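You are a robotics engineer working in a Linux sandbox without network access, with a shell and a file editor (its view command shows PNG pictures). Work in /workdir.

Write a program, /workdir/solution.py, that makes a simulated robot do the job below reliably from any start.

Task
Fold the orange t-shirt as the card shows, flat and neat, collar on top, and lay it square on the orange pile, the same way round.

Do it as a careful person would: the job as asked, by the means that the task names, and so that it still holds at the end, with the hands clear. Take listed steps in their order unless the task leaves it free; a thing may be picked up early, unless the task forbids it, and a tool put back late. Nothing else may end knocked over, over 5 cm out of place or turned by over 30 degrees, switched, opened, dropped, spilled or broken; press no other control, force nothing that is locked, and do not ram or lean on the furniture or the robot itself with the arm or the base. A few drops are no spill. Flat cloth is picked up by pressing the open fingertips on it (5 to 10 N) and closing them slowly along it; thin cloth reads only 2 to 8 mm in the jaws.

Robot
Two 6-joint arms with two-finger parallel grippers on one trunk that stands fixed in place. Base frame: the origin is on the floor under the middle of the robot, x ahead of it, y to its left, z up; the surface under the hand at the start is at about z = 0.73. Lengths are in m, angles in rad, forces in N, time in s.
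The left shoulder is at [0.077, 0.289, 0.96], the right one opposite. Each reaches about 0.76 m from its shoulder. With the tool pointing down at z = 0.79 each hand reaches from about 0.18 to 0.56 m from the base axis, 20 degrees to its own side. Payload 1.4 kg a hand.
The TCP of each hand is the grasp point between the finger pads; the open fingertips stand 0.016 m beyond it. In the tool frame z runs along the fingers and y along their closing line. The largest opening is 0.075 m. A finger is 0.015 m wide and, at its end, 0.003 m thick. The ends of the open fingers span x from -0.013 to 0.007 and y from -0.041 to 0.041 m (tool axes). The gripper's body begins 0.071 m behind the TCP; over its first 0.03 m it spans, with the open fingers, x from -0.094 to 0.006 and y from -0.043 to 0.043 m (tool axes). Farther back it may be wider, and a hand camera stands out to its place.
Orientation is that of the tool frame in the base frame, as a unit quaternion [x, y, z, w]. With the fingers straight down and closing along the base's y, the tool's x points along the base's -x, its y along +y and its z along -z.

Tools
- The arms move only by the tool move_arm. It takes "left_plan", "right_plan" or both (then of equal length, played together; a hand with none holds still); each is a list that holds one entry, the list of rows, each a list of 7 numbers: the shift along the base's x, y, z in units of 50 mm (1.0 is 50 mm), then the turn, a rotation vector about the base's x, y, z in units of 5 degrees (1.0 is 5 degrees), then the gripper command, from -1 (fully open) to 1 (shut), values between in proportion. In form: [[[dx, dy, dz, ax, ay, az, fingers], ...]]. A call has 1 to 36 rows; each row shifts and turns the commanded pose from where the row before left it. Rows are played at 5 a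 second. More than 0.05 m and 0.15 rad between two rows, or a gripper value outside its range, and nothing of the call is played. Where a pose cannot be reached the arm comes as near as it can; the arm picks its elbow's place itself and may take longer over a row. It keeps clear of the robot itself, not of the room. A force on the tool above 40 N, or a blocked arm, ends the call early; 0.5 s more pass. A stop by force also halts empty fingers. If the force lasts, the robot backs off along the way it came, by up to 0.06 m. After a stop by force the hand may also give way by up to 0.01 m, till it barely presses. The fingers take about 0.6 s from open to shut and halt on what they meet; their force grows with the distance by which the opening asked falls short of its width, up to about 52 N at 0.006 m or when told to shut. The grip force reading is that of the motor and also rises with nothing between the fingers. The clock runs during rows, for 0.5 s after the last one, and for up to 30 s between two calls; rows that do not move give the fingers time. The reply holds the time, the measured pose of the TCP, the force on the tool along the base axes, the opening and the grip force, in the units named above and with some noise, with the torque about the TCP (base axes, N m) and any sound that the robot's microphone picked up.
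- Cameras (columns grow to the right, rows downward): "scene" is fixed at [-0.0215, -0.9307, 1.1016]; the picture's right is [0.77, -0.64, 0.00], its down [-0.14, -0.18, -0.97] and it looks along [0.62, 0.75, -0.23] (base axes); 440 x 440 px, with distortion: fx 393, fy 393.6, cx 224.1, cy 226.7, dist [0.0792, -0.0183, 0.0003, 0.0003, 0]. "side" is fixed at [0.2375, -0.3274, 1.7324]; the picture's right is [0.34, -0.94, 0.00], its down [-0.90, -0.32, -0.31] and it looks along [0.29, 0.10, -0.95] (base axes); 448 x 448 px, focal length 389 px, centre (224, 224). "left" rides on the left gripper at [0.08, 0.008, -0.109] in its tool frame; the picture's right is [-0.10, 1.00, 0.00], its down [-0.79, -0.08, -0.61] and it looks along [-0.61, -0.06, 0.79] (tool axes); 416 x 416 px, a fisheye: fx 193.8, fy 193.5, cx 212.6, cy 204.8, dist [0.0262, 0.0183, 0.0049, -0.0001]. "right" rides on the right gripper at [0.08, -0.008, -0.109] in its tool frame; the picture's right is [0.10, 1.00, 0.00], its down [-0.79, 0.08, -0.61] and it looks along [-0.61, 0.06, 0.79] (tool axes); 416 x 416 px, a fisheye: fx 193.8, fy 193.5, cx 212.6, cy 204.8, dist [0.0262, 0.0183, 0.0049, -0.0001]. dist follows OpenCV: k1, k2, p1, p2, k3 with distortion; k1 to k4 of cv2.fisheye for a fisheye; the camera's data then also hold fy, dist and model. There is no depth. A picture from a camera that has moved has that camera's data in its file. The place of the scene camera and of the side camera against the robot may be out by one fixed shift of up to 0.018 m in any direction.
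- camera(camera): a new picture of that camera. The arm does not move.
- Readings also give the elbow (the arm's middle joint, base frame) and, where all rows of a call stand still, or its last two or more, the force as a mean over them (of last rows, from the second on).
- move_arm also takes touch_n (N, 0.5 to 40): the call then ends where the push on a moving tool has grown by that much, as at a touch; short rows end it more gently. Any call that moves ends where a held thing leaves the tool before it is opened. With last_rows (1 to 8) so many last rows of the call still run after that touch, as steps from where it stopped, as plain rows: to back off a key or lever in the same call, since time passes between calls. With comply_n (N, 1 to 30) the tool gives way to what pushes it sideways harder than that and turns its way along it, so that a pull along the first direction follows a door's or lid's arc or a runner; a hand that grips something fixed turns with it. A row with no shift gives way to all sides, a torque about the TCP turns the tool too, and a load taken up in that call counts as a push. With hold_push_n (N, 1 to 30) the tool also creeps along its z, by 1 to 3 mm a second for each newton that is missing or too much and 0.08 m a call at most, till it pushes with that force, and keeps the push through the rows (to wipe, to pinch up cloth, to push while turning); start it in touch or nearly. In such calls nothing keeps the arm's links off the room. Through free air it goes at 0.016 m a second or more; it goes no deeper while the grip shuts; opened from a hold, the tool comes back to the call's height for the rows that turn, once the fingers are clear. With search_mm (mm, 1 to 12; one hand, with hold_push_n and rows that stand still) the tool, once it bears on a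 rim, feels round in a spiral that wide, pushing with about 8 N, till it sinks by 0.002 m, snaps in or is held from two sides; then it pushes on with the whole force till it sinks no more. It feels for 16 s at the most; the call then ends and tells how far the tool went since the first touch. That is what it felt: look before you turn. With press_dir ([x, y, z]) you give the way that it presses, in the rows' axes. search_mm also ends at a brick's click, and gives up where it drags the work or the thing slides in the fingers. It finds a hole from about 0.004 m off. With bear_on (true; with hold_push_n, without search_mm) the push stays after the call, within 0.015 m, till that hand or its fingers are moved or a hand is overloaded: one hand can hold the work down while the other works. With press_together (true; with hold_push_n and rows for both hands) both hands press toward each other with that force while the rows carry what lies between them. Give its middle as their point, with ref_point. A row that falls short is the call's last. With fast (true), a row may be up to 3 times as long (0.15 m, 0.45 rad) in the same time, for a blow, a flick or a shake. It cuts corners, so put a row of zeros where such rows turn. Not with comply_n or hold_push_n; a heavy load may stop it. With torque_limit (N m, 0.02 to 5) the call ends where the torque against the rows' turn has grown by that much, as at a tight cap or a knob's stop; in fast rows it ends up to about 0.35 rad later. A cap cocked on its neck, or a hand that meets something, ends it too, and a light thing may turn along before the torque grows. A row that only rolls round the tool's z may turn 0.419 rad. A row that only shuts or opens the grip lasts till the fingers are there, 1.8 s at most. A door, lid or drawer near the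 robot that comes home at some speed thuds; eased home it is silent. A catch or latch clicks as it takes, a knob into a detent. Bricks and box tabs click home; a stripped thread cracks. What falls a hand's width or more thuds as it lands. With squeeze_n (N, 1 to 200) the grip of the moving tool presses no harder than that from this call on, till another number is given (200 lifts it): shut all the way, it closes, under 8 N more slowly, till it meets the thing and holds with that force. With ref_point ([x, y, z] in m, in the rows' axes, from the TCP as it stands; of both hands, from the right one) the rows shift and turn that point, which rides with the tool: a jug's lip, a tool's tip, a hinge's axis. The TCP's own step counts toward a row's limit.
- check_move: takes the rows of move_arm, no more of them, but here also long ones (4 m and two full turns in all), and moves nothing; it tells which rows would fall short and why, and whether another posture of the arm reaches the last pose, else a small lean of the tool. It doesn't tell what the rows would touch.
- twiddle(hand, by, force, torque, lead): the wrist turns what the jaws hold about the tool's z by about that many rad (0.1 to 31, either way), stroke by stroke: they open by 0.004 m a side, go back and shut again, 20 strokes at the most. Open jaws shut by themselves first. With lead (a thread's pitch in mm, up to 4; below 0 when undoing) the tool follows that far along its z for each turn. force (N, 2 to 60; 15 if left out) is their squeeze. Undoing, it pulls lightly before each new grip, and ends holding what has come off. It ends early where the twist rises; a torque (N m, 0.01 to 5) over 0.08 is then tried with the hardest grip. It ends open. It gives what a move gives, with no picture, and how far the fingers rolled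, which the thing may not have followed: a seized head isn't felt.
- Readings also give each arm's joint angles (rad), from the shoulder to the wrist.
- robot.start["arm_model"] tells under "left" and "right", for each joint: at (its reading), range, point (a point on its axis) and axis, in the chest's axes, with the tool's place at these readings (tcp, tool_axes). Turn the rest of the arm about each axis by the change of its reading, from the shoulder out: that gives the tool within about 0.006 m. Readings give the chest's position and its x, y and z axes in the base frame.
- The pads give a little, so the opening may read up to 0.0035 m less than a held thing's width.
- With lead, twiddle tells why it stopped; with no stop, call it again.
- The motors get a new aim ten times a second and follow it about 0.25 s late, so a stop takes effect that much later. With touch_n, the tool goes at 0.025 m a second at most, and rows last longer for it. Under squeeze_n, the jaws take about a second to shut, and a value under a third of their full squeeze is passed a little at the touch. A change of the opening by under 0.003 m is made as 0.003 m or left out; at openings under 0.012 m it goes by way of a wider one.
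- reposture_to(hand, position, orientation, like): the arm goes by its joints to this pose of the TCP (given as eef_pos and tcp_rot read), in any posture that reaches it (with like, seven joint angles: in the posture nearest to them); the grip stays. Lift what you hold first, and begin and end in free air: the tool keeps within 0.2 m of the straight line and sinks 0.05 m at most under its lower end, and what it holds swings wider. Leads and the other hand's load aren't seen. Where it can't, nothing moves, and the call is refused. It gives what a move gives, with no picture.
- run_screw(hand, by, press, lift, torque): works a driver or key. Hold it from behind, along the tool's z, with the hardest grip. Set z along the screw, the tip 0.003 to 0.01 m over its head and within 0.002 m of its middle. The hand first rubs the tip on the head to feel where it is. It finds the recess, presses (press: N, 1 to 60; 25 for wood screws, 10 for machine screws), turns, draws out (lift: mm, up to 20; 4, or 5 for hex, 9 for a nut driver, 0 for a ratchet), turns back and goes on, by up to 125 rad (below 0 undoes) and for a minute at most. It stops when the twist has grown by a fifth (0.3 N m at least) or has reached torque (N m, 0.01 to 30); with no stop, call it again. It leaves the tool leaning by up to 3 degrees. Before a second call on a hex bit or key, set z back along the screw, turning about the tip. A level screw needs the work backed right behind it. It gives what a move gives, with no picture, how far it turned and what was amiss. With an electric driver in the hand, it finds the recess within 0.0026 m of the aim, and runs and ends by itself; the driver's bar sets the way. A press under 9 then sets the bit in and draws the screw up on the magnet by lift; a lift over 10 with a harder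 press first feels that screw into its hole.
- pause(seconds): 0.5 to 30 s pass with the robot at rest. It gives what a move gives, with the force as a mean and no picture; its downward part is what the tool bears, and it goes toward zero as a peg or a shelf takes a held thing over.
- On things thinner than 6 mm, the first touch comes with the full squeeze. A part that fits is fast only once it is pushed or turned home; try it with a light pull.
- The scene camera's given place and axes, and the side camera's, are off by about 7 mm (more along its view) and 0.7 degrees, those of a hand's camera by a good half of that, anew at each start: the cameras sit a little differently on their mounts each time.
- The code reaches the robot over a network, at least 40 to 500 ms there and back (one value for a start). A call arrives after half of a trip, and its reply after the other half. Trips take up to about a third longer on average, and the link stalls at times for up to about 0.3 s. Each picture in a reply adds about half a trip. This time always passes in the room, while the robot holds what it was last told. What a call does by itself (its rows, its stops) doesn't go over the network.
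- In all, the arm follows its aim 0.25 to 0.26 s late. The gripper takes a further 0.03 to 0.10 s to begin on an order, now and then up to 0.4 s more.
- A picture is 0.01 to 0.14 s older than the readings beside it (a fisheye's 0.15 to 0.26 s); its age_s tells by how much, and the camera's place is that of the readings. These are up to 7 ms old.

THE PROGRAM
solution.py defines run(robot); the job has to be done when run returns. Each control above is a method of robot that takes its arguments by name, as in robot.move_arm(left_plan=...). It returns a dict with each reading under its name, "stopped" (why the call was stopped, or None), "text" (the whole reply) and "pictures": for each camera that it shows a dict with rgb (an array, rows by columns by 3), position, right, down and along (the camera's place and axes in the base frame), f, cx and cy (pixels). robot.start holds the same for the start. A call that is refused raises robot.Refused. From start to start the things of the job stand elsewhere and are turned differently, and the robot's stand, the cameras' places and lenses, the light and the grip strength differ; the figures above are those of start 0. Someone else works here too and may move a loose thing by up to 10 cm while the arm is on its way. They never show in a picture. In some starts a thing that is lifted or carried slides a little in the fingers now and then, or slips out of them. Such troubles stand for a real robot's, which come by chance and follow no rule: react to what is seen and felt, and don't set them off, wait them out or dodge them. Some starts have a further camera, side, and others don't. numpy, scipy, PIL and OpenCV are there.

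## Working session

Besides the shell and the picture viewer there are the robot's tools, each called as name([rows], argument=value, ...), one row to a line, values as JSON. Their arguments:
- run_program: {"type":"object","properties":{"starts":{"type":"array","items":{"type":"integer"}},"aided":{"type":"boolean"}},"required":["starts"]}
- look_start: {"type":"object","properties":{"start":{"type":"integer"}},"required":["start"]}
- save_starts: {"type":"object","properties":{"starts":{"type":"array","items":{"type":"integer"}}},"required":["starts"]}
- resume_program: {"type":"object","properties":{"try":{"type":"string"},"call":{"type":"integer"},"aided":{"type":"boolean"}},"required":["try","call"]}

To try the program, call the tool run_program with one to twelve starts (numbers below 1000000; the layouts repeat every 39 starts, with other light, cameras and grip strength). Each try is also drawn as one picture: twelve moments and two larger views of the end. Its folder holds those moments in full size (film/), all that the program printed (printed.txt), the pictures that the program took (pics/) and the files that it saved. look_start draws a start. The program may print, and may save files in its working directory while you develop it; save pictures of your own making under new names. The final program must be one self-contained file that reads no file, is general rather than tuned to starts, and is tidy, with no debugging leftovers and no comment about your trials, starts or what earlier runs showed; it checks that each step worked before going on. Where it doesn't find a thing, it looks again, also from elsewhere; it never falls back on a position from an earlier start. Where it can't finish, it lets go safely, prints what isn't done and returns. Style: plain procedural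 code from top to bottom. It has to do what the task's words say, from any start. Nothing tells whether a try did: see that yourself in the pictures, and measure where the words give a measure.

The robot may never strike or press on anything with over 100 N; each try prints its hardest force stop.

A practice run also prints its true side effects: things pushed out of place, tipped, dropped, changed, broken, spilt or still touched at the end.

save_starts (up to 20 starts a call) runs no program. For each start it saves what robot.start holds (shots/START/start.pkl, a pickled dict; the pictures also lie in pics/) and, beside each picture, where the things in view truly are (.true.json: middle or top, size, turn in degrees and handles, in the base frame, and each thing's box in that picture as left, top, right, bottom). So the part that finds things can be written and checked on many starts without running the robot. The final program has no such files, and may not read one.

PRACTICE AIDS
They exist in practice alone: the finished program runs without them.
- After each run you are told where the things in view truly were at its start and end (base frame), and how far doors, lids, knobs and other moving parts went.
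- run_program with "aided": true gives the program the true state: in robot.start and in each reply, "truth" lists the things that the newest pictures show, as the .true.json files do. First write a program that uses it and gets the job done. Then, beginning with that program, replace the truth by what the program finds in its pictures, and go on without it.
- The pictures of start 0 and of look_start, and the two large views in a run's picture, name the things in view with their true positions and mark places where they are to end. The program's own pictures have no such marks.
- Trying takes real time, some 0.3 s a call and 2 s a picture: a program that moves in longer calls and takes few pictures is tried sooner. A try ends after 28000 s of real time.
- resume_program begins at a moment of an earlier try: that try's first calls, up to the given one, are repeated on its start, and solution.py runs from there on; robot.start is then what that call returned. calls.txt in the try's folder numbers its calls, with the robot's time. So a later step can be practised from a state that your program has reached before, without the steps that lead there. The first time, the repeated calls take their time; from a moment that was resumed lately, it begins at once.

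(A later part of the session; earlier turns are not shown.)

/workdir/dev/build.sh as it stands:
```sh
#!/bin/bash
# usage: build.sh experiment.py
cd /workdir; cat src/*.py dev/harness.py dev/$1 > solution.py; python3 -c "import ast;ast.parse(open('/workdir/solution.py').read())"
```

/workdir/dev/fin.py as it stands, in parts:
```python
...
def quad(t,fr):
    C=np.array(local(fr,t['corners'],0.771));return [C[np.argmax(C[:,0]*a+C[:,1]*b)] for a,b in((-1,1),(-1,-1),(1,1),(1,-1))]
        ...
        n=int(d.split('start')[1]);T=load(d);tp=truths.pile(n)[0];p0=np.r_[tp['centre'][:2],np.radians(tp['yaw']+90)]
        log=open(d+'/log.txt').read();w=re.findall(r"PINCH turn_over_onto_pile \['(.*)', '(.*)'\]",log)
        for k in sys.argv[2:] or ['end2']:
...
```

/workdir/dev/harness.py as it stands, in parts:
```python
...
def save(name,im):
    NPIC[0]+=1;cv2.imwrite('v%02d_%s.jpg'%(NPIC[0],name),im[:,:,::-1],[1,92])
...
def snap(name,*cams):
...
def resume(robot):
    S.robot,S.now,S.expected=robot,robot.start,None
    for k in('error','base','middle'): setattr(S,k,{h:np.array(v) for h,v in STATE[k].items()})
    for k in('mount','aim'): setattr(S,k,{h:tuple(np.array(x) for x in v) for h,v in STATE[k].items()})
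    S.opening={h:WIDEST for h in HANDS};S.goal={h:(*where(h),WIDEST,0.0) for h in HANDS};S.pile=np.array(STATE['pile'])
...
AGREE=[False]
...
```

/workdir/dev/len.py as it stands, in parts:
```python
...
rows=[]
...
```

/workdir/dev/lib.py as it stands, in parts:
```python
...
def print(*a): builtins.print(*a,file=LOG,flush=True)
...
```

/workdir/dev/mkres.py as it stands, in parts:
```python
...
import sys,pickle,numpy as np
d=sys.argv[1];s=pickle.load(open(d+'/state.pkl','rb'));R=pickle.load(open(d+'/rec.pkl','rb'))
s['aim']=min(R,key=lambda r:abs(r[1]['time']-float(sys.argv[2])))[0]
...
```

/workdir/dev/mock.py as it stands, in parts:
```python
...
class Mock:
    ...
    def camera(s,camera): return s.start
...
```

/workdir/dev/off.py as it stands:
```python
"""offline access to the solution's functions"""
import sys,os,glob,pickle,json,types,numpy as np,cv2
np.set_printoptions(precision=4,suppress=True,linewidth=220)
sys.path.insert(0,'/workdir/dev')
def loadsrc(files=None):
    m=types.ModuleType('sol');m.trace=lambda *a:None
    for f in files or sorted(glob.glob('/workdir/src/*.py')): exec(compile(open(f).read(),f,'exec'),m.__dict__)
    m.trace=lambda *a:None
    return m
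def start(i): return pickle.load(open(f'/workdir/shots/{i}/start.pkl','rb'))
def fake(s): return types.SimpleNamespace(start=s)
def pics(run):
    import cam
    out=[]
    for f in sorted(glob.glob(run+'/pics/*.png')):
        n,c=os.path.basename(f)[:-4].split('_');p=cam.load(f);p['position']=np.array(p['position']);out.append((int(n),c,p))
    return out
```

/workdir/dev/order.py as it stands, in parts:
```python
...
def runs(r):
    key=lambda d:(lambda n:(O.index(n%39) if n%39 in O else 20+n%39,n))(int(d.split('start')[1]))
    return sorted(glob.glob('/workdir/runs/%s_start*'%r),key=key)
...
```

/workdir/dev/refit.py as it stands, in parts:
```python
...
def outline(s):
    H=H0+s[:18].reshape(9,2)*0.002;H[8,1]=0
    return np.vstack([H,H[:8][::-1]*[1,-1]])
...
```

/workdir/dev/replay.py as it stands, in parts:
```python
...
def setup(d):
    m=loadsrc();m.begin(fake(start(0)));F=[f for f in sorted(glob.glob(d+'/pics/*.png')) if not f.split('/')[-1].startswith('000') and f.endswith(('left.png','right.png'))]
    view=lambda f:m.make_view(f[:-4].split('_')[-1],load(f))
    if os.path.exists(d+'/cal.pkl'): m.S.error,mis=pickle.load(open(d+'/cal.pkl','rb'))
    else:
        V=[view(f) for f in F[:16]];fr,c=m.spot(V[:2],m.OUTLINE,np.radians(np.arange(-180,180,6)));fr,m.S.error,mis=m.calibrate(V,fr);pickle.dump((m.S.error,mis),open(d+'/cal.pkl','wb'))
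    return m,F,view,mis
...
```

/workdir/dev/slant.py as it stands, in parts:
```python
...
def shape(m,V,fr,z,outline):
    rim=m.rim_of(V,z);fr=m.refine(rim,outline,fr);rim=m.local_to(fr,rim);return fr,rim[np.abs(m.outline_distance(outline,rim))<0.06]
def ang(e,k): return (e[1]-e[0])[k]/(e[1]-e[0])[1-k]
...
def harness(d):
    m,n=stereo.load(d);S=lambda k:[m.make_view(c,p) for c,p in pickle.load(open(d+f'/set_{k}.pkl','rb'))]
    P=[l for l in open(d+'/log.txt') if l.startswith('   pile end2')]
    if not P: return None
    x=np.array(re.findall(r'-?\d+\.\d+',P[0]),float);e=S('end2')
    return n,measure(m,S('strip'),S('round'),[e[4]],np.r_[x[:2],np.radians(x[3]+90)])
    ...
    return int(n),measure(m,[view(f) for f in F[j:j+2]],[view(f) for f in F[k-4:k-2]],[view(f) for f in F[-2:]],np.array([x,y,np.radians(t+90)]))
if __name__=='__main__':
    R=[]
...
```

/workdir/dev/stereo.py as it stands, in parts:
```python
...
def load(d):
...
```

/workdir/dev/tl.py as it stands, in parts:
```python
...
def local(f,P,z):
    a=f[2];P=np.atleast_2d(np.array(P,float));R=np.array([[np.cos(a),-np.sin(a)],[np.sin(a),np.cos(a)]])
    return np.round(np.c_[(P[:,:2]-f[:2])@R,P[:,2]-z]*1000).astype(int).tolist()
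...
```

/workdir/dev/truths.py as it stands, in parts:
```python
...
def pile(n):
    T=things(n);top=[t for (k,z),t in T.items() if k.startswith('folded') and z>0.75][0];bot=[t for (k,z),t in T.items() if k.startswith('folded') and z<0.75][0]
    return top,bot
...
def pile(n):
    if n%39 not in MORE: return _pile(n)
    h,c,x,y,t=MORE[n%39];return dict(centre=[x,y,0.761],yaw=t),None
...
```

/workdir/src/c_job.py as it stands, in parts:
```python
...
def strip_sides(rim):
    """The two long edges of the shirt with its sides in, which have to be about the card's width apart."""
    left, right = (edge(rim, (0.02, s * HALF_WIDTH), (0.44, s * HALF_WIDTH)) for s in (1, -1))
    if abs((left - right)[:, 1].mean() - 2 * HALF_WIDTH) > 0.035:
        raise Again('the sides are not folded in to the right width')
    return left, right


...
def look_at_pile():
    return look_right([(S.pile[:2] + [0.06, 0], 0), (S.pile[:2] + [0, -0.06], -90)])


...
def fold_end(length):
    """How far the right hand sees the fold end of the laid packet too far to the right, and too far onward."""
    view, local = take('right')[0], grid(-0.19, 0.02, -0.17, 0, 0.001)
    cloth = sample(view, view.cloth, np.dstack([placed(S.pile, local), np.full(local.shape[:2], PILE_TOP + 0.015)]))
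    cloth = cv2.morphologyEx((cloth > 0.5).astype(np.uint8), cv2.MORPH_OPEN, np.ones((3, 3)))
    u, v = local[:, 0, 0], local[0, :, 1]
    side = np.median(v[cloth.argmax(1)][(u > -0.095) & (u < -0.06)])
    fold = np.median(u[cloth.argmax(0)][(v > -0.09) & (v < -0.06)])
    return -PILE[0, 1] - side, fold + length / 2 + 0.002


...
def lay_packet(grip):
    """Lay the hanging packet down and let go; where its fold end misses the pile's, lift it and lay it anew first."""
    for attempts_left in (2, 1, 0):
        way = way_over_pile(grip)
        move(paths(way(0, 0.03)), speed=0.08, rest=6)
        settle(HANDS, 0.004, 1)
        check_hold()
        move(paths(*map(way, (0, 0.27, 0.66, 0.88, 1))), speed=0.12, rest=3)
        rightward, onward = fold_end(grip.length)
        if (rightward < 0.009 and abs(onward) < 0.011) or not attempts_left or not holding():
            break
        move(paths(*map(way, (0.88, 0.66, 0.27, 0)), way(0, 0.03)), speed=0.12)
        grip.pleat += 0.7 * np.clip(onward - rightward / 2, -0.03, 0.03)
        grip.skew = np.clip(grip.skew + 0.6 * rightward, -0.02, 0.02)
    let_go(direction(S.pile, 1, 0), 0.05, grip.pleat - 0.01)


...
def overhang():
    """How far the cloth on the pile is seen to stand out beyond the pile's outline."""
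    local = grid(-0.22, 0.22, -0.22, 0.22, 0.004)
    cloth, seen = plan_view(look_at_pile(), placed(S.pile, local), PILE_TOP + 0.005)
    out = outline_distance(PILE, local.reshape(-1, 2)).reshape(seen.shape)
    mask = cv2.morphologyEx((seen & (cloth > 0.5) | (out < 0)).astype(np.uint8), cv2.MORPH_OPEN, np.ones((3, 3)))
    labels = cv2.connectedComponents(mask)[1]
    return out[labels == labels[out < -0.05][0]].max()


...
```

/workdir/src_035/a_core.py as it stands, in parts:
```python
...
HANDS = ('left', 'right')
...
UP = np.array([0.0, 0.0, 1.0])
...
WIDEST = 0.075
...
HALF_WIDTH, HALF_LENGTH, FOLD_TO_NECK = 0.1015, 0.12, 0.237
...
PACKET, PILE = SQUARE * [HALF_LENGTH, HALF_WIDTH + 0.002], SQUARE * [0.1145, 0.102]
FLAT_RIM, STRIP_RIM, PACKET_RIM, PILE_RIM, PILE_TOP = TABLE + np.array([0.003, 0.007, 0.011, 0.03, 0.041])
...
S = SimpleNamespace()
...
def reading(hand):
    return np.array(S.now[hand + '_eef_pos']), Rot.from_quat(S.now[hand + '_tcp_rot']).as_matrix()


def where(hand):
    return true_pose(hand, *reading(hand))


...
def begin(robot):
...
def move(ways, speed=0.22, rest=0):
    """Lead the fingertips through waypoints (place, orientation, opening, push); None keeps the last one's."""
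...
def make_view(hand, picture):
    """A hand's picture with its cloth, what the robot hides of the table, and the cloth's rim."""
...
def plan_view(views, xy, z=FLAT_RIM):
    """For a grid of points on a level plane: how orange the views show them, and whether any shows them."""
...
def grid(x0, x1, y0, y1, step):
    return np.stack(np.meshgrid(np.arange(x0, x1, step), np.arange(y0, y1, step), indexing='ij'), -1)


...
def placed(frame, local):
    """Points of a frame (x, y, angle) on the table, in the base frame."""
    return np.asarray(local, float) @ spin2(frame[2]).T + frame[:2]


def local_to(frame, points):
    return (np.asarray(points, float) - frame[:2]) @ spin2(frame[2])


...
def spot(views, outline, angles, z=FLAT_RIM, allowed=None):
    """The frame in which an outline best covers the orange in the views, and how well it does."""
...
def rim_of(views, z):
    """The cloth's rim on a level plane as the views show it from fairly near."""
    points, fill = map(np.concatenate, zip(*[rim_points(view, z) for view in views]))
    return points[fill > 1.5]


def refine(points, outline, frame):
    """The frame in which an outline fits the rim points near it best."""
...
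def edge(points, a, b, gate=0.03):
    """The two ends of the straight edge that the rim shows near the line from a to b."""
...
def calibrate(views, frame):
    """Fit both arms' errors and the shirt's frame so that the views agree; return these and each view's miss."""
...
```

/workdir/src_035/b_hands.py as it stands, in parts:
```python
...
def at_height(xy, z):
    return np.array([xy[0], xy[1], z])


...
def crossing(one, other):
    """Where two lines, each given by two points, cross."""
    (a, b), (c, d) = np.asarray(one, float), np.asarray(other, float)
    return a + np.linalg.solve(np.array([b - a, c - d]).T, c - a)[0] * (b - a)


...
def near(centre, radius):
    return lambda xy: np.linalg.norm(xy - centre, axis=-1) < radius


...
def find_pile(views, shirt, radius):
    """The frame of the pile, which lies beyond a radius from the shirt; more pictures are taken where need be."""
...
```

```bash
cd /workdir && cp final_v2.py solution.py && cat > dev/lays.py <<'E'
import sys;sys.path.insert(0,'/workdir/dev')
from fin import *
import collections
A=collections.defaultdict(list)
for run in sys.argv[1:]:
  for d in order.runs(run):
    n=int(d.split('start')[1]);T=load(d);log=open(d+'/log.txt').read();L=re.findall(r'LAY (\d) (\w+) (\S+) (\S+)',log)
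    if not L: continue
    print(n,'L%d'%(n%39),np.round(T['mid0']['pile']*[1e3,1e3,57.3]).astype(int),re.findall(r'STOP.*',log)[-1][:80] if 'STOP' in log else '');rows=[]
    for i,name,a,b in L:
        t=T['mid'+i];fr=t.get('pile',T['mid0']['pile']);q=quad(t,fr);c=local(fr,t['centre'],0.771)[0]
        r=[q[0][0],q[1][0],q[0][0]-q[1][0],q[0][1],q[1][1],q[0][2],q[1][2],round(t['top_z']*1000-771),c[0],c[1]];rows.append((name,r))
        print('   ',i,'%-6s fold u %4d %4d d %3d v %4d %4d z %2d %2d top %2d cen %3d %3d'%(name,*r),'| seen %3.0f %3.0f'%(1e3*float(a),1e3*float(b)),'pile moved',np.round((fr-T['mid0']['pile'])*[1e3,1e3,57.3]).astype(int))
    m=np.mean([r for _,r in rows],0)
    for k,(name,r) in enumerate(rows): A[name].append(r);A['order%d'%k].append(r)
for k in sorted(A): print('%-7s'%k,np.mean(A[k],0).round(0),'sd',np.std(A[k],0).round(0)[:5])
E
python3 dev/lays.py 036; python3 dev/len.py 036 | tail -15
```

```text
441 L12 [ 317 -372    1] 
    0 lower  fold u -115 -127 d  12 v   96 -115 z 13 11 top 51 cen -22  -7 | seen  14  -7 pile moved [0 0 0]
    1 steep  fold u -124 -133 d   9 v  106 -110 z  7 11 top 50 cen -25  -4 | seen   9  -8 pile moved [1 0 0]
    2 base   fold u -122 -137 d  15 v  110 -106 z  5  7 top 50 cen -27  -2 | seen   5  -7 pile moved [1 0 0]
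    3 mix    fold u -121 -139 d  18 v  112 -104 z  6  3 top 49 cen -27  -1 | seen   4  -6 pile moved [1 0 0]
    4 fast   fold u -120 -140 d  20 v  113 -102 z  6  5 top 50 cen -27  -1 | seen   3  -8 pile moved [1 0 0]
    5 back   fold u -125 -138 d  13 v  110 -107 z  4  5 top 49 cen -28  -2 | seen   6  -5 pile moved [1 0 0]
443 L14 [ 330 -386   15] 
    0 fast   fold u -131 -134 d   3 v   99 -107 z  5  0 top 52 cen -26  -2 | seen   6  -1 pile moved [0 0 0]
    1 mix    fold u -131 -137 d   6 v  100 -106 z  2  0 top 52 cen -28  -3 | seen   7  -1 pile moved [1 0 1]
    2 base   fold u -134 -133 d  -1 v   94 -111 z  2 -2 top 52 cen -28  -6 | seen   9   2 pile moved [2 0 0]
    3 steep  fold u -137 -134 d  -3 v   94 -112 z  3 -2 top 52 cen -30  -7 | seen  10   3 pile moved [5 0 0]
    4 lower  fold u -136 -137 d   1 v   94 -111 z -1 -3 top 52 cen -32  -7 | seen  10   2 pile moved [5 0 0]
    5 back   fold u -136 -135 d  -1 v   94 -112 z  2 -4 top 52 cen -31  -7 | seen  10   3 pile moved [5 0 0]
429 L0 [ 346 -418    2] STOP 235.7 stopped in row 4 (left hand): the held thing left the tool; the comma
    0 steep  fold u -132 -114 d -18 v   78 -120 z  1 10 top 50 cen -21 -11 | seen  15   6 pile moved [0 0 0]
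    1 base   fold u -134 -121 d -13 v   84 -115 z  0 11 top 49 cen -25  -7 | seen   9   4 pile moved [2 0 0]
    2 mix    fold u -130 -123 d  -7 v   87 -114 z  2 12 top 49 cen -24  -8 | seen   9   4 pile moved [3 0 0]
    3 fast   fold u -135 -128 d  -7 v   89 -112 z  0 12 top 48 cen -28  -6 | seen   7   3 pile moved [ 5 -1  0]
    4 back   fold u -132 -128 d  -4 v   91 -109 z  3 11 top 50 cen -27  -7 | seen   8   6 pile moved [ 6 -1  1]
    5 lower  fold u -137 -127 d -10 v   85 -116 z -2 12 top 49 cen -30  -7 | seen  13   6 pile moved [ 7 -1  1]
440 L11 [ 449 -318   12] STOP 223.3 stopped in row 4 (right hand): the held thing left the tool; the comm
    0 base   fold u -114 -127 d  13 v  104  -89 z  7 14 top 53 cen -16  -1 | seen  -5   0 pile moved [0 0 0]
    1 mix    fold u -113 -126 d  13 v  102  -92 z  5 16 top 53 cen -14  -1 | seen  -4   2 pile moved [0 0 0]
    2 fast   fold u -112 -133 d  21 v  105  -87 z  3 16 top 50 cen -17   0 | seen  -6  -7 pile moved [0 0 0]
    3 back   fold u -117 -129 d  12 v  100  -94 z  5 17 top 52 cen -17  -4 | seen  -1  -3 pile moved [0 0 0]
    4 lower  fold u -121 -130 d   9 v   96  -98 z  5 17 top 52 cen -20  -5 | seen   1  -6 pile moved [0 0 0]
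    5 steep  fold u -116 -128 d  12 v   98  -96 z  6 17 top 53 cen -16  -5 | seen  -0  -3 pile moved [0 0 0]
430 L1 [ 351 -454   21] STOP 261.0 stopped in row 1 (left hand): the arm was blocked (arm near the other
    0 back   fold u -119 -139 d  20 v  110  -89 z 10 16 top 48 cen -26   4 | seen  -5 -15 pile moved [0 0 0]
    1 lower  fold u -126 -140 d  14 v  105  -96 z  4 15 top 48 cen -28  -1 | seen   1 -12 pile moved [0 0 0]
    2 steep  fold u -124 -141 d  17 v  107  -95 z  1 15 top 48 cen -29   0 | seen  -0 -13 pile moved [0 0 0]
    3 base   fold u -126 -142 d  16 v  107  -94 z  1 11 top 48 cen -30   0 | seen  -0 -12 pile moved [0 0 0]
    4 mix    fold u -123 -143 d  20 v  104  -95 z -2 10 top 48 cen -30  -1 | seen  -0 -11 pile moved [0 0 0]
    5 fast   fold u -127 -141 d  14 v  101 -100 z  0  8 top 47 cen -31  -4 | seen   4 -10 pile moved [0 0 0]
446 L17 [ 316 -436   -1] 
    0 mix    fold u -115 -129 d  14 v   92 -105 z  5  4 top 58 cen -25  -4 | seen   4  -7 pile moved [0 0 0]
    1 base   fold u -127 -126 d  -1 v   93 -111 z 15  2 top 58 cen -25  -8 | seen   9  -2 pile moved [0 0 1]
    2 steep  fold u -128 -130 d   2 v   97 -108 z 13  5 top 59 cen -28  -5 | seen   8  -3 pile moved [ 3 -1  1]
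    3 lower  fold u -133 -130 d  -3 v   90 -114 z  9  2 top 57 cen -30  -8 | seen  13  -1 pile moved [ 4 -1  1]
    4 back   fold u -132 -132 d   0 v   96 -109 z 10  2 top 57 cen -30  -5 | seen   8   0 pile moved [ 5 -1  1]
    5 fast   fold u -129 -135 d   6 v  102 -104 z 10  2 top 57 cen -30  -3 | seen   5  -1 pile moved [ 6 -1  1]
449 L20 [ 325 -406   -2] 
    0 steep  fold u -114 -131 d  17 v  114 -102 z 11 -2 top 53 cen -25  -1 | seen  -2 -12 pile moved [0 0 0]
    1 lower  fold u -117 -132 d  15 v  111 -108 z  8 -1 top 55 cen -26  -3 | seen   3 -13 pile moved [0 0 0]
    2 back   fold u -116 -134 d  18 v  117 -103 z  7  8 top 53 cen -28   0 | seen  -1 -13 pile moved [0 0 0]
    3 fast   fold u -117 -135 d  18 v  118 -104 z  7  9 top 52 cen -28   1 | seen  -0 -12 pile moved [1 0 0]
    4 mix    fold u -120 -132 d  12 v  112 -111 z  8 10 top 53 cen -28  -3 | seen   6  -9 pile moved [2 0 0]
    5 base   fold u -122 -135 d  13 v  112 -111 z  7  7 top 53 cen -30  -3 | seen   5  -8 pile moved [3 0 0]
450 L21 [ 358 -461   17] 
    0 lower  fold u -115 -123 d   8 v   94 -105 z  4  9 top 63 cen -20  -3 | seen   6  -4 pile moved [0 0 0]
    1 back   fold u -115 -124 d   9 v   95 -105 z  5  7 top 61 cen -19  -5 | seen   7  -3 pile moved [0 0 0]
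    2 fast   fold u -112 -128 d  16 v  100 -100 z  7  7 top 62 cen -20  -3 | seen   4  -5 pile moved [0 0 0]
    3 mix    fold u -116 -126 d  10 v   92 -109 z  7  7 top 61 cen -21  -8 | seen  12  -4 pile moved [1 1 0]
    4 base   fold u -120 -127 d   7 v   91 -111 z  5  6 top 59 cen -23  -9 | seen  12  -4 pile moved [1 1 0]
    5 steep  fold u -118 -126 d   8 v   94 -108 z  7  5 top 59 cen -22  -8 | seen  10  -3 pile moved [1 1 0]
452 L23 [ 363 -456    7] STOP 268.8 stopped in row 4 (right hand): the held thing left the tool; the comm
    0 back   fold u  -98 -117 d  19 v  114  -81 z 10  4 top 64 cen -14   8 | seen -14   3 pile moved [0 0 0]
    1 fast   fold u -101 -117 d  16 v  115  -84 z 10 16 top 61 cen -13   8 | seen -13  -1 pile moved [0 0 0]
    2 mix    fold u -104 -118 d  14 v  113  -87 z 11 17 top 61 cen -14   7 | seen -11  -0 pile moved [0 0 0]
    3 base   fold u -105 -119 d  14 v  114  -88 z 10 16 top 63 cen -14   6 | seen -11  -1 pile moved [0 0 0]
    4 steep  fold u -103 -118 d  15 v  113  -87 z 11 17 top 63 cen -13   6 | seen -11   1 pile moved [0 0 0]
    5 lower  fold u -106 -117 d  11 v  110  -92 z 12 17 top 62 cen -15   4 | seen  -7   1 pile moved [0 0 0]
458 L29 [ 312 -366   -8] 
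    0 mix    fold u -101 -115 d  14 v   90 -109 z 19 19 top 47 cen -14  -7 | seen   8   1 pile moved [0 0 0]
    1 fast   fold u -109 -129 d  20 v  100  -99 z 18 19 top 46 cen -19  -3 | seen   1  -5 pile moved [0 0 1]
    2 back   fold u -118 -124 d   6 v   95 -107 z 21 19 top 48 cen -18  -5 | seen   6  -2 pile moved [0 0 1]
    3 lower  fold u -119 -122 d   3 v   94 -110 z 18 20 top 47 cen -18  -5 | seen   9  -2 pile moved [0 0 1]
    4 steep  fold u -122 -127 d   5 v   98 -105 z 19 21 top 48 cen -23  -4 | seen   5  -3 pile moved [2 0 1]
    5 base   fold u -118 -127 d   9 v  102 -102 z 18 20 top 47 cen -21  -3 | seen   3  -2 pile moved [2 0 1]
459 L30 [ 302 -434   -1] STOP 225.6 stopped in row 4 (right hand): the held thing left the tool; the comm
    0 base   fold u -108 -110 d   2 v   89 -114 z 17 18 top 62 cen -21 -10 | seen  10  -3 pile moved [0 0 0]
    1 steep  fold u -116 -117 d   1 v   95 -110 z 20 11 top 60 cen -24  -7 | seen   4 -11 pile moved [ 1 -1  0]
    2 lower  fold u -127 -119 d  -8 v   90 -115 z 14 11 top 59 cen -28  -8 | seen   7 -14 pile moved [ 1 -1  0]
    3 back   fold u -130 -119 d -11 v   91 -113 z  5 11 top 60 cen -27  -8 | seen   6 -12 pile moved [ 1 -1  0]
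    4 fast   fold u -126 -123 d  -3 v   97 -107 z  6 11 top 58 cen -28  -5 | seen   1 -15 pile moved [ 1 -1  0]
    5 mix    fold u -129 -120 d  -9 v   91 -113 z  4 10 top 58 cen -28  -7 | seen   6 -14 pile moved [ 1 -1  0]
460 L31 [ 331 -405  -13] STOP 208.3 stopped in row 2 (right hand): the held thing left the tool; the comm
    0 fast   fold u  -96 -126 d  30 v  113  -86 z -1 -3 top 56 cen -12   0 | seen -12   6 pile moved [0 0 0]
    1 back   fold u -107 -130 d  23 v  110  -96 z  2 -4 top 54 cen -20  -4 | seen  -6   4 pile moved [1 0 0]
    2 lower  fold u -110 -131 d  21 v  104 -101 z  3 -3 top 53 cen -21  -7 | seen  -1   5 pile moved [3 0 1]
    3 steep  fold u -107 -136 d  29 v  114  -91 z  2 -6 top 54 cen -23  -1 | seen  -6   6 pile moved [ 5 -2  2]
    4 base   fold u -110 -136 d  26 v  113  -93 z  3 -8 top 52 cen -25  -2 | seen  -5  10 pile moved [ 6 -2  2]
    5 mix    fold u -111 -137 d  26 v  111  -91 z 13 -9 top 51 cen -25  -1 | seen  -5  11 pile moved [ 8 -3  2]
back    [-120. -129.    9.  102. -102.    7.    8.   54.  -24.   -3.] sd [11.  7. 10.  9. 10.]
base    [-120. -128.    8.  101. -104.    8.    8.   54.  -24.   -4.] sd [ 9.  9. 10. 10. 10.]
fast    [-118. -131.   13.  104.  -99.    6.    8.   53.  -23.   -2.] sd [12.  7. 10.  8.  9.]
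lower   [-122. -128.    6.   97. -107.    7.    9.   54.  -24.   -5.] sd [10.  7.  9.  8.  8.]
mix     [-118. -129.   11.  100. -103.    7.    8.   53.  -23.   -3.] sd [ 9.  9. 10.  9.  9.]
order0  [-113. -124.   11.   99. -102.    8.    8.   55.  -20.   -3.] sd [11.  8. 11. 11. 12.]
order1  [-118. -128.    9.  101. -103.    8.    9.   54.  -22.   -3.] sd [10.  7. 10.  8.  9.]
order2  [-120. -129.   10.  102. -103.    7.    9.   54.  -24.   -3.] sd [ 9.  7. 10.  9.  9.]
order3  [-122. -130.    8.  101. -104.    6.    8.   54.  -24.   -3.] sd [10.  7. 12. 11.  9.]
order4  [-122. -131.    9.  102. -103.    6.    8.   54.  -26.   -4.] sd [9. 7. 9. 9. 8.]
order5  [-123. -130.    8.  101. -104.    7.    8.   53.  -26.   -4.] sd [ 9.  7. 10.  8.  8.]
steep   [-120. -128.    8.  101. -104.    8.    8.   54.  -23.   -4.] sd [ 9.  8. 11. 10.  9.]
036 430    41    73   245  7.0  7.7   240    98  -141   -19   -29    -3
036 440    38    25   244  8.1  8.1   242   113  -128   -14   -11    -3
036 441    30    54   238  7.4  7.1   240   100  -140   -12   -24    -0
036 443    53    47   248  6.9  6.6   244   109  -135   -30   -22    -6
036 446    21    33   238  6.8  8.1   224    88  -136     5   -26    -2
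036 449    37    39   238  8.3  7.9   233    96  -137   -16   -27    -3
036 450    25    24   237  8.1  7.8   230   104  -126    -6   -18    -7
036 452    16    17   237  7.9  7.7   219   103  -117     9    -7     6
036 458    45    51   247  7.8  6.7   228   103  -125   -19   -15    -3
036 459    18    18   233  6.6  7.6   226    97  -129    -3   -22    -6
036 460    45    59   249  7.7  7.0   252   114  -138   -26   -13     3
hemL hemR len | pinL pinR | len neck fold hem-neck cu cv
[  33.6   39.9  241.     7.5    7.5  233.7  101.3 -132.4  -11.9  -20.
   -2.7] 
 [11.3 16.8  5.   0.6  0.5  9.3  7.7  7.  11.   6.8  3.8]
```

```bash
cd /workdir && cat > dev/slant2.py <<'E'
"""fold slant of the packet on the table at each look, against the first lay"""
import sys;sys.path.insert(0,'/workdir/dev')
from slant import *
import tl,fin
def table(m,V,angles,centre):
    fr,c=m.spot(V,m.PACKET,np.radians(angles),m.PACKET_RIM,m.near(centre,0.2));fr,rim=shape(m,V,fr,m.PACKET_RIM,m.PACKET)
    side=np.mean([ang(m.edge(rim,(-0.085,s*0.1015),(0.1,s*0.1015)),1) for s in(1,-1)]);fold=m.edge(rim,(0.12,-0.085),(0.12,0.085))
    sh=[np.median(rim[(rim[:,0]<-0.08)&(np.abs(rim[:,1]-v)<0.008),0]) for v in(0.072,-0.072)]
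    return -(ang(fold,0)+side)*200,(sh[0]-sh[1]+side*0.144)*1e3,side*200,fr
def one(d):
    m,n=stereo.load(d);S=lambda k:[m.make_view(c,p) for c,p in pickle.load(open(d+f'/set_{k}.pkl','rb'))];T=tl.load(d)
    if 'mid0' not in T: return None
    fr,c=m.spot(S('strip'),m.STRIP,np.radians(np.arange(-30,31,4)),m.STRIP_RIM,m.near((0.485,0.02),0.15));fr,rim=shape(m,S('strip'),fr,m.STRIP_RIM,m.STRIP)
    L,R=m.strip_sides(rim);hem=m.edge(rim,(0,-0.08),(0,0.08));cl,cr=m.crossing(L,hem),m.crossing(R,hem)
    a=table(m,S('packet'),np.arange(-210,-150,4),(0.6,0));b=table(m,S('round'),np.arange(-24,57,4),(0.415,0))
    tr=[]
    for k,f in(('packet',a[3]),('round',b[3])):
        q=fin.quad(T[k],f);tr.append(q[3][0]-q[2][0]-(q[2][1]+q[3][1]-q[0][1]-q[1][1])/2*200/220)
    t=T['mid0'];q=fin.quad(t,t.get('pile',T['end2']['pile']));v=(q[0][1]+q[1][1])/2;dd=q[0][0]-q[1][0]
    w=re.findall(r"PINCH turn_over_onto_pile \['(.*)', '(.*)'\]",open(d+'/log.txt').read())[-1]
    est=pickle.load(open(d+'/state.pkl','rb'))['pile'];tp=t.get('pile',T['end2']['pile'])
    return n,[(cl[0]-cr[0])*1e3,a[0],b[0],*tr,b[1],b[2],dd,v,dd-0.9*v,(float(w[0])-float(w[1]))*1e3,np.degrees(est[2]-tp[2]),m.local_to(tp,est[:2])[1]*1e3]
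if __name__=='__main__':
    A=[]
    print('    hem dLR|seen1  seen2|true1  true2|shouldr  side |   d     v  unsq |  dw   estang  estv')
    for run in sys.argv[1:]:
        R=[r for r in Pool(2).map(one,order.runs(run)) if r]
        for r in R: print(r[0],' '.join('%6.1f'%v for v in r[1]))
        R=np.array([r[1] for r in R]);print('   ',' '.join('%6.1f'%v for v in R.mean(0)));print('   ',' '.join('%6.1f'%v for v in R.std(0)));A.append(R)
    np.set_printoptions(precision=2);A=np.vstack(A);print(np.corrcoef(A.T)[7:10]);np.save('/tmp/sl.npy',A)
E
python3 dev/slant2.py 028 034 036
```

```text
    hem dLR|seen1  seen2|true1  true2|shouldr  side |   d     v  unsq |  dw   estang  estv
283    8.3  -16.3    3.3    2.5    4.3   -3.1   -0.6    4.0   -1.5    5.3    1.2   -1.3   -1.7
293    7.6   -4.5    1.8    0.6    1.9   -0.3    3.2   26.0    2.5   23.8    0.4   -1.1   -1.6
294    0.3   -0.4    1.3   -3.3   -3.2   -5.6   -2.5   17.0   10.0    8.0   -0.1   -2.4    0.7
333    4.7   -5.5    2.1   -0.5    5.9    3.5   -3.1   21.0   -8.0   28.2   -0.7   -2.3    0.0
296    6.1   -3.8    1.2   -0.4   -0.4    1.0    0.7   -8.0   -5.0   -3.5   -2.3   -1.6   -4.9
335   -1.6    2.1   -0.5    1.7   -1.0    6.1   -0.5   -4.0   -4.5    0.0   -0.9   -1.8   -6.1
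301   -5.9    3.2    2.7    3.9    4.5   -0.1   -1.3   -1.0   -7.5    5.8    0.5   -2.6    1.9
302    5.0    2.8    8.4    1.8    4.7   -2.7   -5.7  -11.0  -22.0    8.8   -0.9    0.8   -2.9
341   15.3   -6.8    2.7   -4.1   -3.2   -5.3   -7.4    0.0  -21.0   18.9    0.0    0.9   -4.9
342   12.5   -6.4   -1.7   -6.8   -5.3   -8.8   -1.5   29.0   -5.5   34.0    0.0   -1.4   -5.1
304   -1.6   10.5   16.8    9.6   13.1   -8.6   -6.4    0.0  -11.0    9.9   -0.6   -1.2   -0.8
       4.6   -2.3    3.5    0.5    1.9   -2.2   -2.3    6.6   -6.7   12.7   -0.3   -1.3   -2.3
       6.1    6.7    4.9    4.2    5.0    4.5    3.0   13.4    8.8   11.4    0.9    1.1    2.5
285   -9.9    4.5   11.0    3.5    6.2    1.7   -0.6    5.0   -0.5    5.5   -0.1   -2.1   -2.1
281   -3.5  -10.0    9.5   -1.9   -4.8    4.4   -1.8   -6.0   -8.5    1.7    1.3   -1.7   -1.9
292    4.4   -5.4    4.4   -3.9   -4.8    5.5   -1.9   -5.0   -6.5    0.9    0.0   -0.9   -4.7
273    6.0    6.0    5.6    4.5    1.5   -0.6   -9.2   -8.0   -9.5    0.6   -1.0   -0.6   -7.0
276   16.2   -2.9    8.2   -4.5    0.1   -5.9   -5.5    8.0    4.0    4.4   -0.7   -1.1    4.5
284  -10.9    8.4   18.9   10.5   14.8   -8.5   -4.2   11.0    4.0    7.4    0.0   -1.7   -3.9
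274    2.4    7.6   -0.2    2.5    1.1   10.6    1.7    9.0   -6.0   14.4    0.8   -1.7    3.0
289   -7.5   -5.3    4.9   -1.9    2.3   -0.4   -1.1   -1.0   -1.5    0.4   -0.2   -2.1  -10.0
374   10.9   -0.0    5.1    6.0    5.3    0.7   -1.4   20.0    0.5   19.6   -1.0   -2.1   -4.8
380    5.5   12.2   12.8   22.2   16.8    2.4   -0.9  -10.0   -4.0   -6.4   -1.3    0.5   -2.2
381    6.3    0.5    7.7    4.4    2.7   -9.3   -4.5    9.0   -8.0   16.2    0.8   -1.8   -3.6
382   11.7   -7.1    1.0   -4.5   -1.9    1.8    0.2    5.0    5.5    0.0    0.2   -2.5   -3.5
       2.6    0.7    7.4    3.1    3.3    0.2   -2.4    3.1   -2.5    5.4   -0.1   -1.5   -3.0
       8.4    6.7    5.0    7.3    6.5    5.5    2.8    8.7    5.1    7.4    0.8    0.8    3.8
441    1.9    2.3   10.6    8.5    7.7   -3.0   -2.9   12.0   -9.5   20.6    0.3   -1.2   -3.5
443   -0.1  -18.4    7.4    0.9    1.1    4.3   -1.4    3.0   -4.0    6.6    0.3   -1.4   -2.8
429    4.2   -5.7   -0.2    5.5   11.3   -5.3   -4.7  -18.0  -21.0    0.9   -1.0   -0.8   -7.5
440   -2.7   -4.7   -4.5   -0.5   -2.4   -0.8    6.2   13.0    7.5    6.2    0.0   -1.5   -4.4
430    9.6   -9.5   10.1   -6.8   -3.5   -0.4   -1.9   20.0   10.5   10.5   -0.7   -1.4    1.5
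446   -5.7   -0.9    7.4    3.2    3.8    3.3   -1.0   14.0   -6.5   19.9   -1.3   -0.8   -1.3
449   14.3    1.1   14.6    6.5   14.1   -5.5   -1.3   17.0    6.0   11.6    0.4   -0.8   -1.2
450    2.5   -1.1    7.2    2.5    6.6   -4.9   -5.7    8.0   -5.5   12.9    0.3   -2.5    0.4
452    4.3   -0.7    1.0    0.0    0.0   -4.4   -0.7   19.0   16.5    4.2    0.2   -1.7   -5.7
458    1.5    3.1    8.6    4.0    8.4   -0.3   -0.6   14.0   -9.5   22.6    1.1   -0.2   -1.8
459    4.7  -20.5    1.4  -12.1   -6.0   11.8    0.2    2.0  -12.5   13.2   -1.0   -1.0   -4.6
460    5.7   -4.6   -1.0   -1.5   -0.5   -3.1    1.0   30.0   13.5   17.9    0.7   -0.9   -3.6
       3.4   -5.0    5.2    0.8    3.4   -0.7   -1.1   11.2   -1.2   12.3   -0.1   -1.2   -2.9
       5.0    7.3    5.5    5.5    6.0    4.9    2.9   11.4   11.2    6.7    0.7    0.6    2.5
[[ 0.2  -0.08 -0.13 -0.23 -0.14 -0.22  0.35  1.    0.62  0.73  0.33 -0.29  0.28]
 [ 0.02 -0.02 -0.07 -0.12 -0.14 -0.12  0.48  0.62  1.   -0.09  0.19 -0.45  0.18]
 [ 0.23 -0.08 -0.1  -0.19 -0.06 -0.17  0.03  0.73 -0.09  1.    0.25  0.03  0.19]]
```

```bash
cd /workdir && cp src_035/c_job.py src/c_job.py
python3 - <<'E'
import sys;sys.path.insert(0,'/workdir/dev')
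from replay import *
for a in open('/workdir/dev/p035.txt').read().split():
    run,n,p=a.split(':');x,y,t=map(float,p.split(','));fr=np.array([x,y,np.radians(t+90)])
    m,F,view,mis=setup(f'/workdir/runs/{run}_start{n}');k=max(i for i,f in enumerate(F) if f.endswith('left.png'))
    V=[view(f) for f in F[k-2:k]];m.look_right=lambda more:[];est=m.find_pile(V,np.array([0.41,fr[1]+0.33]),0.17)
    V=[view(f) for f in F[-2:]];m.look_at_pile=lambda:V
    m.S.pile=m.refine(m.rim_of(V,m.PILE_TOP+0.005),m.PILE,est)
    print(n,np.round(m.local_to(fr,m.S.pile[:2])*1e3,1),'%.1f'%np.degrees(m.S.pile[2]-fr[2]),'%.4f'%m.overhang())
E
```

```text
393 [-3.5  2.9] 4.1 0.0095
413 [ 3.1 -1.1] -0.5 0.0135
411 [ 0.4 10.3] -7.5 0.0175
400 [ 9.3 -3.4] 0.3 0.0095
419 [-0.3 -3.8] 0.8 0.0135
420 [ 3.8 -3.9] -4.6 0.0095
397 [-4.2 -0.3] -0.4 0.0095
404 [-0.8 -1.4] -1.1 0.0175
407 [ 5.6 -2.2] -0.6 0.0215
415 [-1.5  8.1] -2.1 0.0095
391 [-3.9  4.9] -1.2 0.0215
```

save_starts(starts=[395])

```text
shots/395: start.pkl, pics/000_scene.true.json, pics/000_right.true.json, pics/000_left.true.json, pics/000_side.true.json
```

```bash
cd /workdir && python3 - <<'E' > dev/state395.py
import sys;sys.path.insert(0,'/workdir/dev')
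from replay import *
m=loadsrc();m.begin(fake(start(395)));d='/workdir/runs/035_start395'
F=[f for f in sorted(glob.glob(d+'/pics/*.png')) if not f.split('/')[-1].startswith('000') and f.endswith(('left.png','right.png'))]
V=[m.make_view(f[:-4].split('_')[-1],load(f)) for f in F[:16]];fr,c=m.spot(V[:2],m.OUTLINE,np.radians(np.arange(-180,180,6)));fr,m.S.error,mis=m.calibrate(V,fr)
def L(x): return {k:L(v) for k,v in x.items()} if isinstance(x,dict) else [L(v) for v in x] if isinstance(x,tuple) else np.round(x,7).tolist()
print('STATE=',L(dict({k:getattr(m.S,k) for k in('error','mount','base','middle','aim')},pile=np.array([0.33,-0.358,0.157]))))
E
cat dev/state395.py > dev/h1.py; cat >> dev/h1.py <<'E'
def show(name,*cams):
    for c in cams or ('left','scene'):
        r=S.robot.camera(camera=c);save(name+'_'+c,r['pictures'][c]['rgb'])
    t=[t for t in r.get('truth',[]) if t['name']=='orange t-shirt']
    print(name,where('left')[0],t and (t[0]['own_corners'][:2],t[0]['top_z']))
def run(robot):
    resume(robot);S.aim={h:reading(h) for h in HANDS}
    show('start','right','left','scene');tip,R=where('left');on=np.array([1.0,0,0]);low=at_height(tip,0.745)
    S.opening['left']=0.05;S.goal['left']=(tip,R,0.05,0.0)
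    move({'left':[(tip,R,0.0),(tip,),(tip,),(tip,),(tip,R,WIDEST),(tip,),(tip,),(tip,R,0.05)]});show('shut_open')
    move({'left':[(low,),(low-0.025*on,),(tip-0.033*on,)]},speed=0.09);show('back')
    move({'left':[(low,),(low+0.02*on,),(tip+0.02*on,)]},speed=0.09);show('onward')
    move({'left':[(low,),(low+[0,0.025,0],),(tip+[0,0.025,0],)]},speed=0.09);show('aside')
    move({'left':[(low,),(at_height(low,0.736),None,None,5),(None,None,0.03),(None,None,0.05),(low,None,None,0),(tip,)]},speed=0.09);show('press')
    move({'left':[(tip,),(tip+0.05*UP,),(tip-0.02*UP,),(tip+0.05*UP,),(tip,)]},speed=0.7,rest=2);show('shake')
E
bash dev/build.sh h1.py && echo ok
```

```text
ok
```

resume_program(try="035_start395", call=59, aided=true)

```text
start 395: the program ran to its end; ended at 124 s after 21 calls; force stops 0; side effects: derby tee is still touched; picture: runs/038_start395/film.png
truly, at the start (base frame, m): orange t-shirt middle [0.434, 0.05, 0.732], its own corners (two of the hem, then the upper outer ends) [[0.174, 0.232, 0.732], [0.174, -0.132, 0.733], [0.561, -0.225, 0.733], [0.561, 0.324, 0.733]], the middle of its top edge [0.658, 0.05, 0.732], 100% lying open; folded orange t-shirt middle [0.33, -0.358, 0.761], turned -81.0 degrees; folded orange t-shirt middle [0.33, -0.349, 0.74], turned -83.0 degrees
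truly, at the end (base frame, m): orange t-shirt middle [0.605, 0.148, 0.741], its own corners (two of the hem, then the upper outer ends) [[0.592, 0.385, 0.84], [0.633, 0.383, 0.748], [0.533, 0.032, 0.735], [0.641, 0.017, 0.752]], the middle of its top edge [0.569, -0.061, 0.732], 46% lying open; small green beer bottle middle [0.467, 0.603, 0.8], turned 60.0 degrees; small brown beer bottle middle [0.38, 0.603, 0.8], turned -10.0 degrees; small brown beer bottle middle [0.38, 0.689, 0.8], turned -50.0 degrees; folding card middle [0.734, -0.38, 0.863], turned -90.0 degrees
start [0.5846 0.3758 0.8149] ([[0.59, 0.387, 0.823], [0.633, 0.383, 0.748]], 0.832)
shut_open [0.582  0.3752 0.8145] ([[0.589, 0.387, 0.825], [0.633, 0.383, 0.748]], 0.833)
back [0.5541 0.3763 0.8234] ([[0.558, 0.385, 0.834], [0.633, 0.383, 0.748]], 0.842)
onward [0.613  0.3713 0.8277] ([[0.617, 0.385, 0.836], [0.633, 0.383, 0.748]], 0.844)
aside [0.5894 0.3964 0.8253] ([[0.594, 0.406, 0.833], [0.633, 0.383, 0.748]], 0.842)
press [0.592  0.374  0.8263] ([[0.594, 0.387, 0.836], [0.633, 0.383, 0.748]], 0.843)
shake [0.5838 0.3746 0.8261] ([[0.592, 0.385, 0.84], [0.633, 0.383, 0.748]], 0.847)
```

```bash
cd /workdir && python3 - <<'E'
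import cv2,numpy as np,glob
d='runs/038_start395/';F=sorted(glob.glob(d+'v*.jpg'));print(F)
g=lambda k:cv2.imread([f for f in F if k in f][0])
a=[cv2.resize(g(k)[100:300,130:330],(480,480),interpolation=cv2.INTER_CUBIC) for k in('start_left','shut_open_left','press_left')]
b=[cv2.resize(g('start_left'),(480,480)),cv2.resize(g('start_right'),(480,480)),cv2.resize(g('start_scene'),(480,480))]
cv2.imwrite('/tmp/b.png',np.vstack([np.hstack(a),np.hstack(b)]))
E
```

```text
['runs/038_start395/v01_start_right.jpg', 'runs/038_start395/v02_start_left.jpg', 'runs/038_start395/v03_start_scene.jpg', 'runs/038_start395/v04_shut_open_left.jpg', 'runs/038_start395/v05_shut_open_scene.jpg', 'runs/038_start395/v06_back_left.jpg', 'runs/038_start395/v07_back_scene.jpg', 'runs/038_start395/v08_onward_left.jpg', 'runs/038_start395/v09_onward_scene.jpg', 'runs/038_start395/v10_aside_left.jpg', 'runs/038_start395/v11_aside_scene.jpg', 'runs/038_start395/v12_press_left.jpg', 'runs/038_start395/v13_press_scene.jpg', 'runs/038_start395/v14_shake_left.jpg', 'runs/038_start395/v15_shake_scene.jpg']
```

View /tmp/b.png

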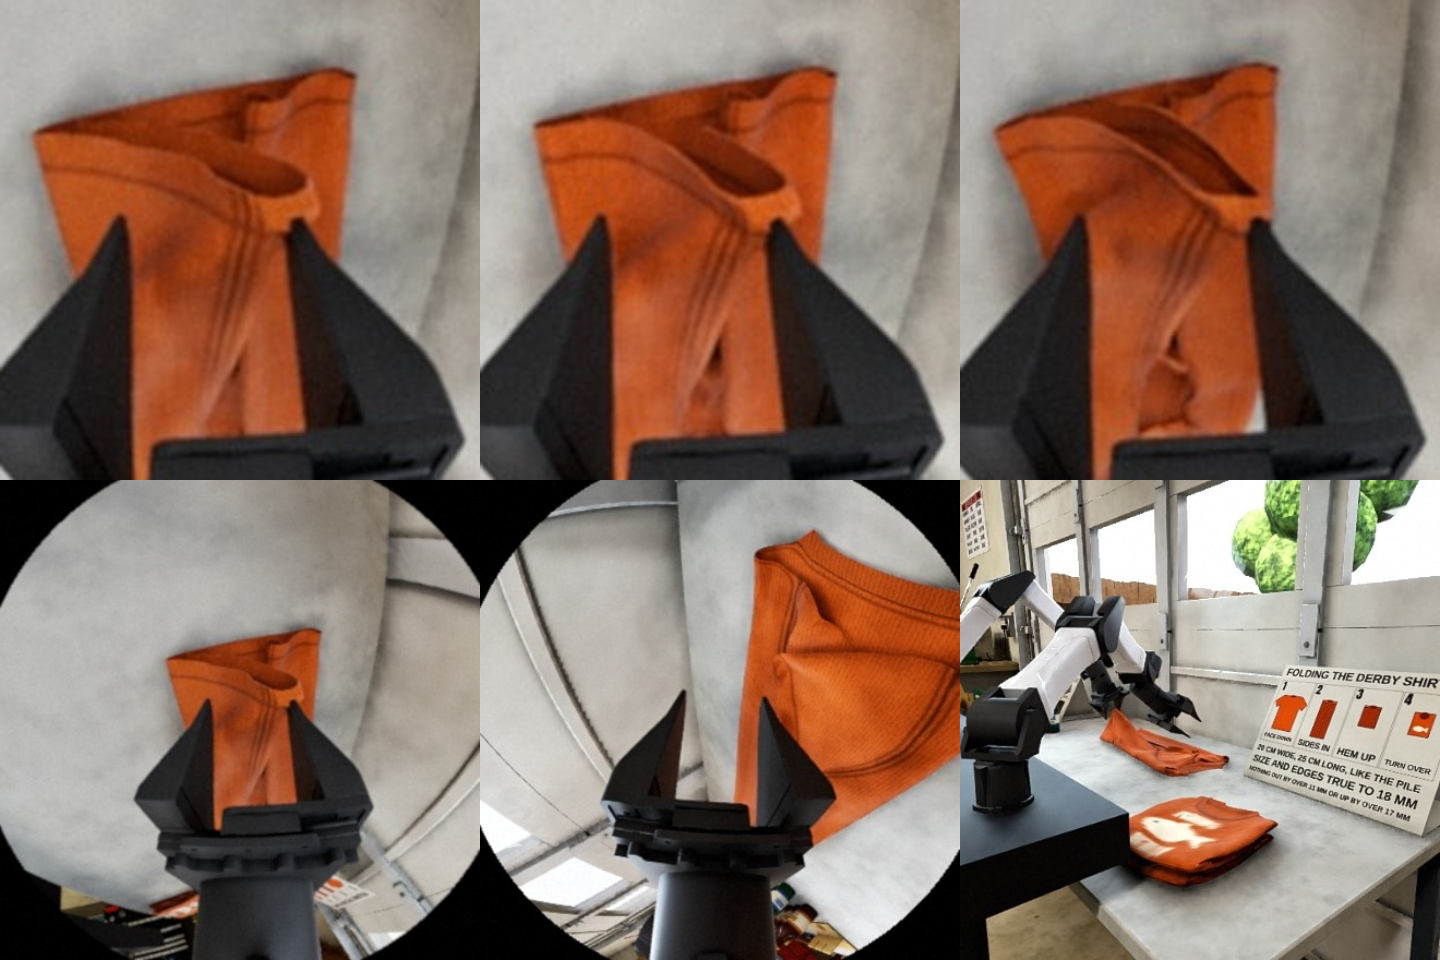

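```bash
cd /workdir && python3 - <<'E'
p='src/c_job.py';s=open(p).read()
def rep(a,b):
    global s
    assert s.count(a)==1,a
    s=s.replace(a,b)
rep("return -PILE[0, 1] - side, fold + length / 2 + 0.002","return -HALF_WIDTH - 0.0035 - side, fold + length / 2 + 0.002")
rep("if (rightward < 0.009 and abs(onward) < 0.011)","if (abs(rightward) < 0.0075 and abs(onward) < 0.011)")
rep("grip.skew + 0.6 * rightward","grip.skew + 0.8 * rightward")
rep('''    """How far the cloth on the pile is seen to stand out beyond the pile's outline."""
    local = grid(-0.22, 0.22, -0.22, 0.22, 0.004)
    cloth, seen = plan_view(look_at_pile(), placed(S.pile, local), PILE_TOP + 0.005)
''','''    """How far the cloth on the pile is seen to stand out beyond an outline of the pile's size."""
    views, local, z = look_at_pile(), grid(-0.22, 0.22, -0.22, 0.22, 0.004), PILE_TOP + 0.005
    cloth, seen = plan_view(views, placed(refine(rim_of(views, z), PILE, S.pile), local), z)
''')
open(p,'w').write(s)
E
cat > dev/v4.py <<'E'
AGREE[0]=True
@wrap
def _overhang(old):
    snap('end2','scene');return old()
E
bash dev/build.sh v4.py && python3 dev/mock.py 30 2>&1 | tail -3; diff src_035/c_job.py src/c_job.py
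```

```text
  call 98 turn_over_onto_pile GAP 0.009 rail upper t=245
  call 99 turn_over_onto_pile GAP 0.009 rail upper t=246
  time 304 calls 109
217c217
<     return -PILE[0, 1] - side, fold + length / 2 + 0.002
---
>     return -HALF_WIDTH - 0.0035 - side, fold + length / 2 + 0.002
269c269
<         if (rightward < 0.009 and abs(onward) < 0.011) or not attempts_left or not holding():
---
>         if (abs(rightward) < 0.0075 and abs(onward) < 0.011) or not attempts_left or not holding():
273c273
<         grip.skew = np.clip(grip.skew + 0.6 * rightward, -0.02, 0.02)
---
>         grip.skew = np.clip(grip.skew + 0.8 * rightward, -0.02, 0.02)
311,313c311,313
<     """How far the cloth on the pile is seen to stand out beyond the pile's outline."""
<     local = grid(-0.22, 0.22, -0.22, 0.22, 0.004)
<     cloth, seen = plan_view(look_at_pile(), placed(S.pile, local), PILE_TOP + 0.005)
---
>     """How far the cloth on the pile is seen to stand out beyond an outline of the pile's size."""
>     views, local, z = look_at_pile(), grid(-0.22, 0.22, -0.22, 0.22, 0.004), PILE_TOP + 0.005
>     cloth, seen = plan_view(views, placed(refine(rim_of(views, z), PILE, S.pile), local), z)
```

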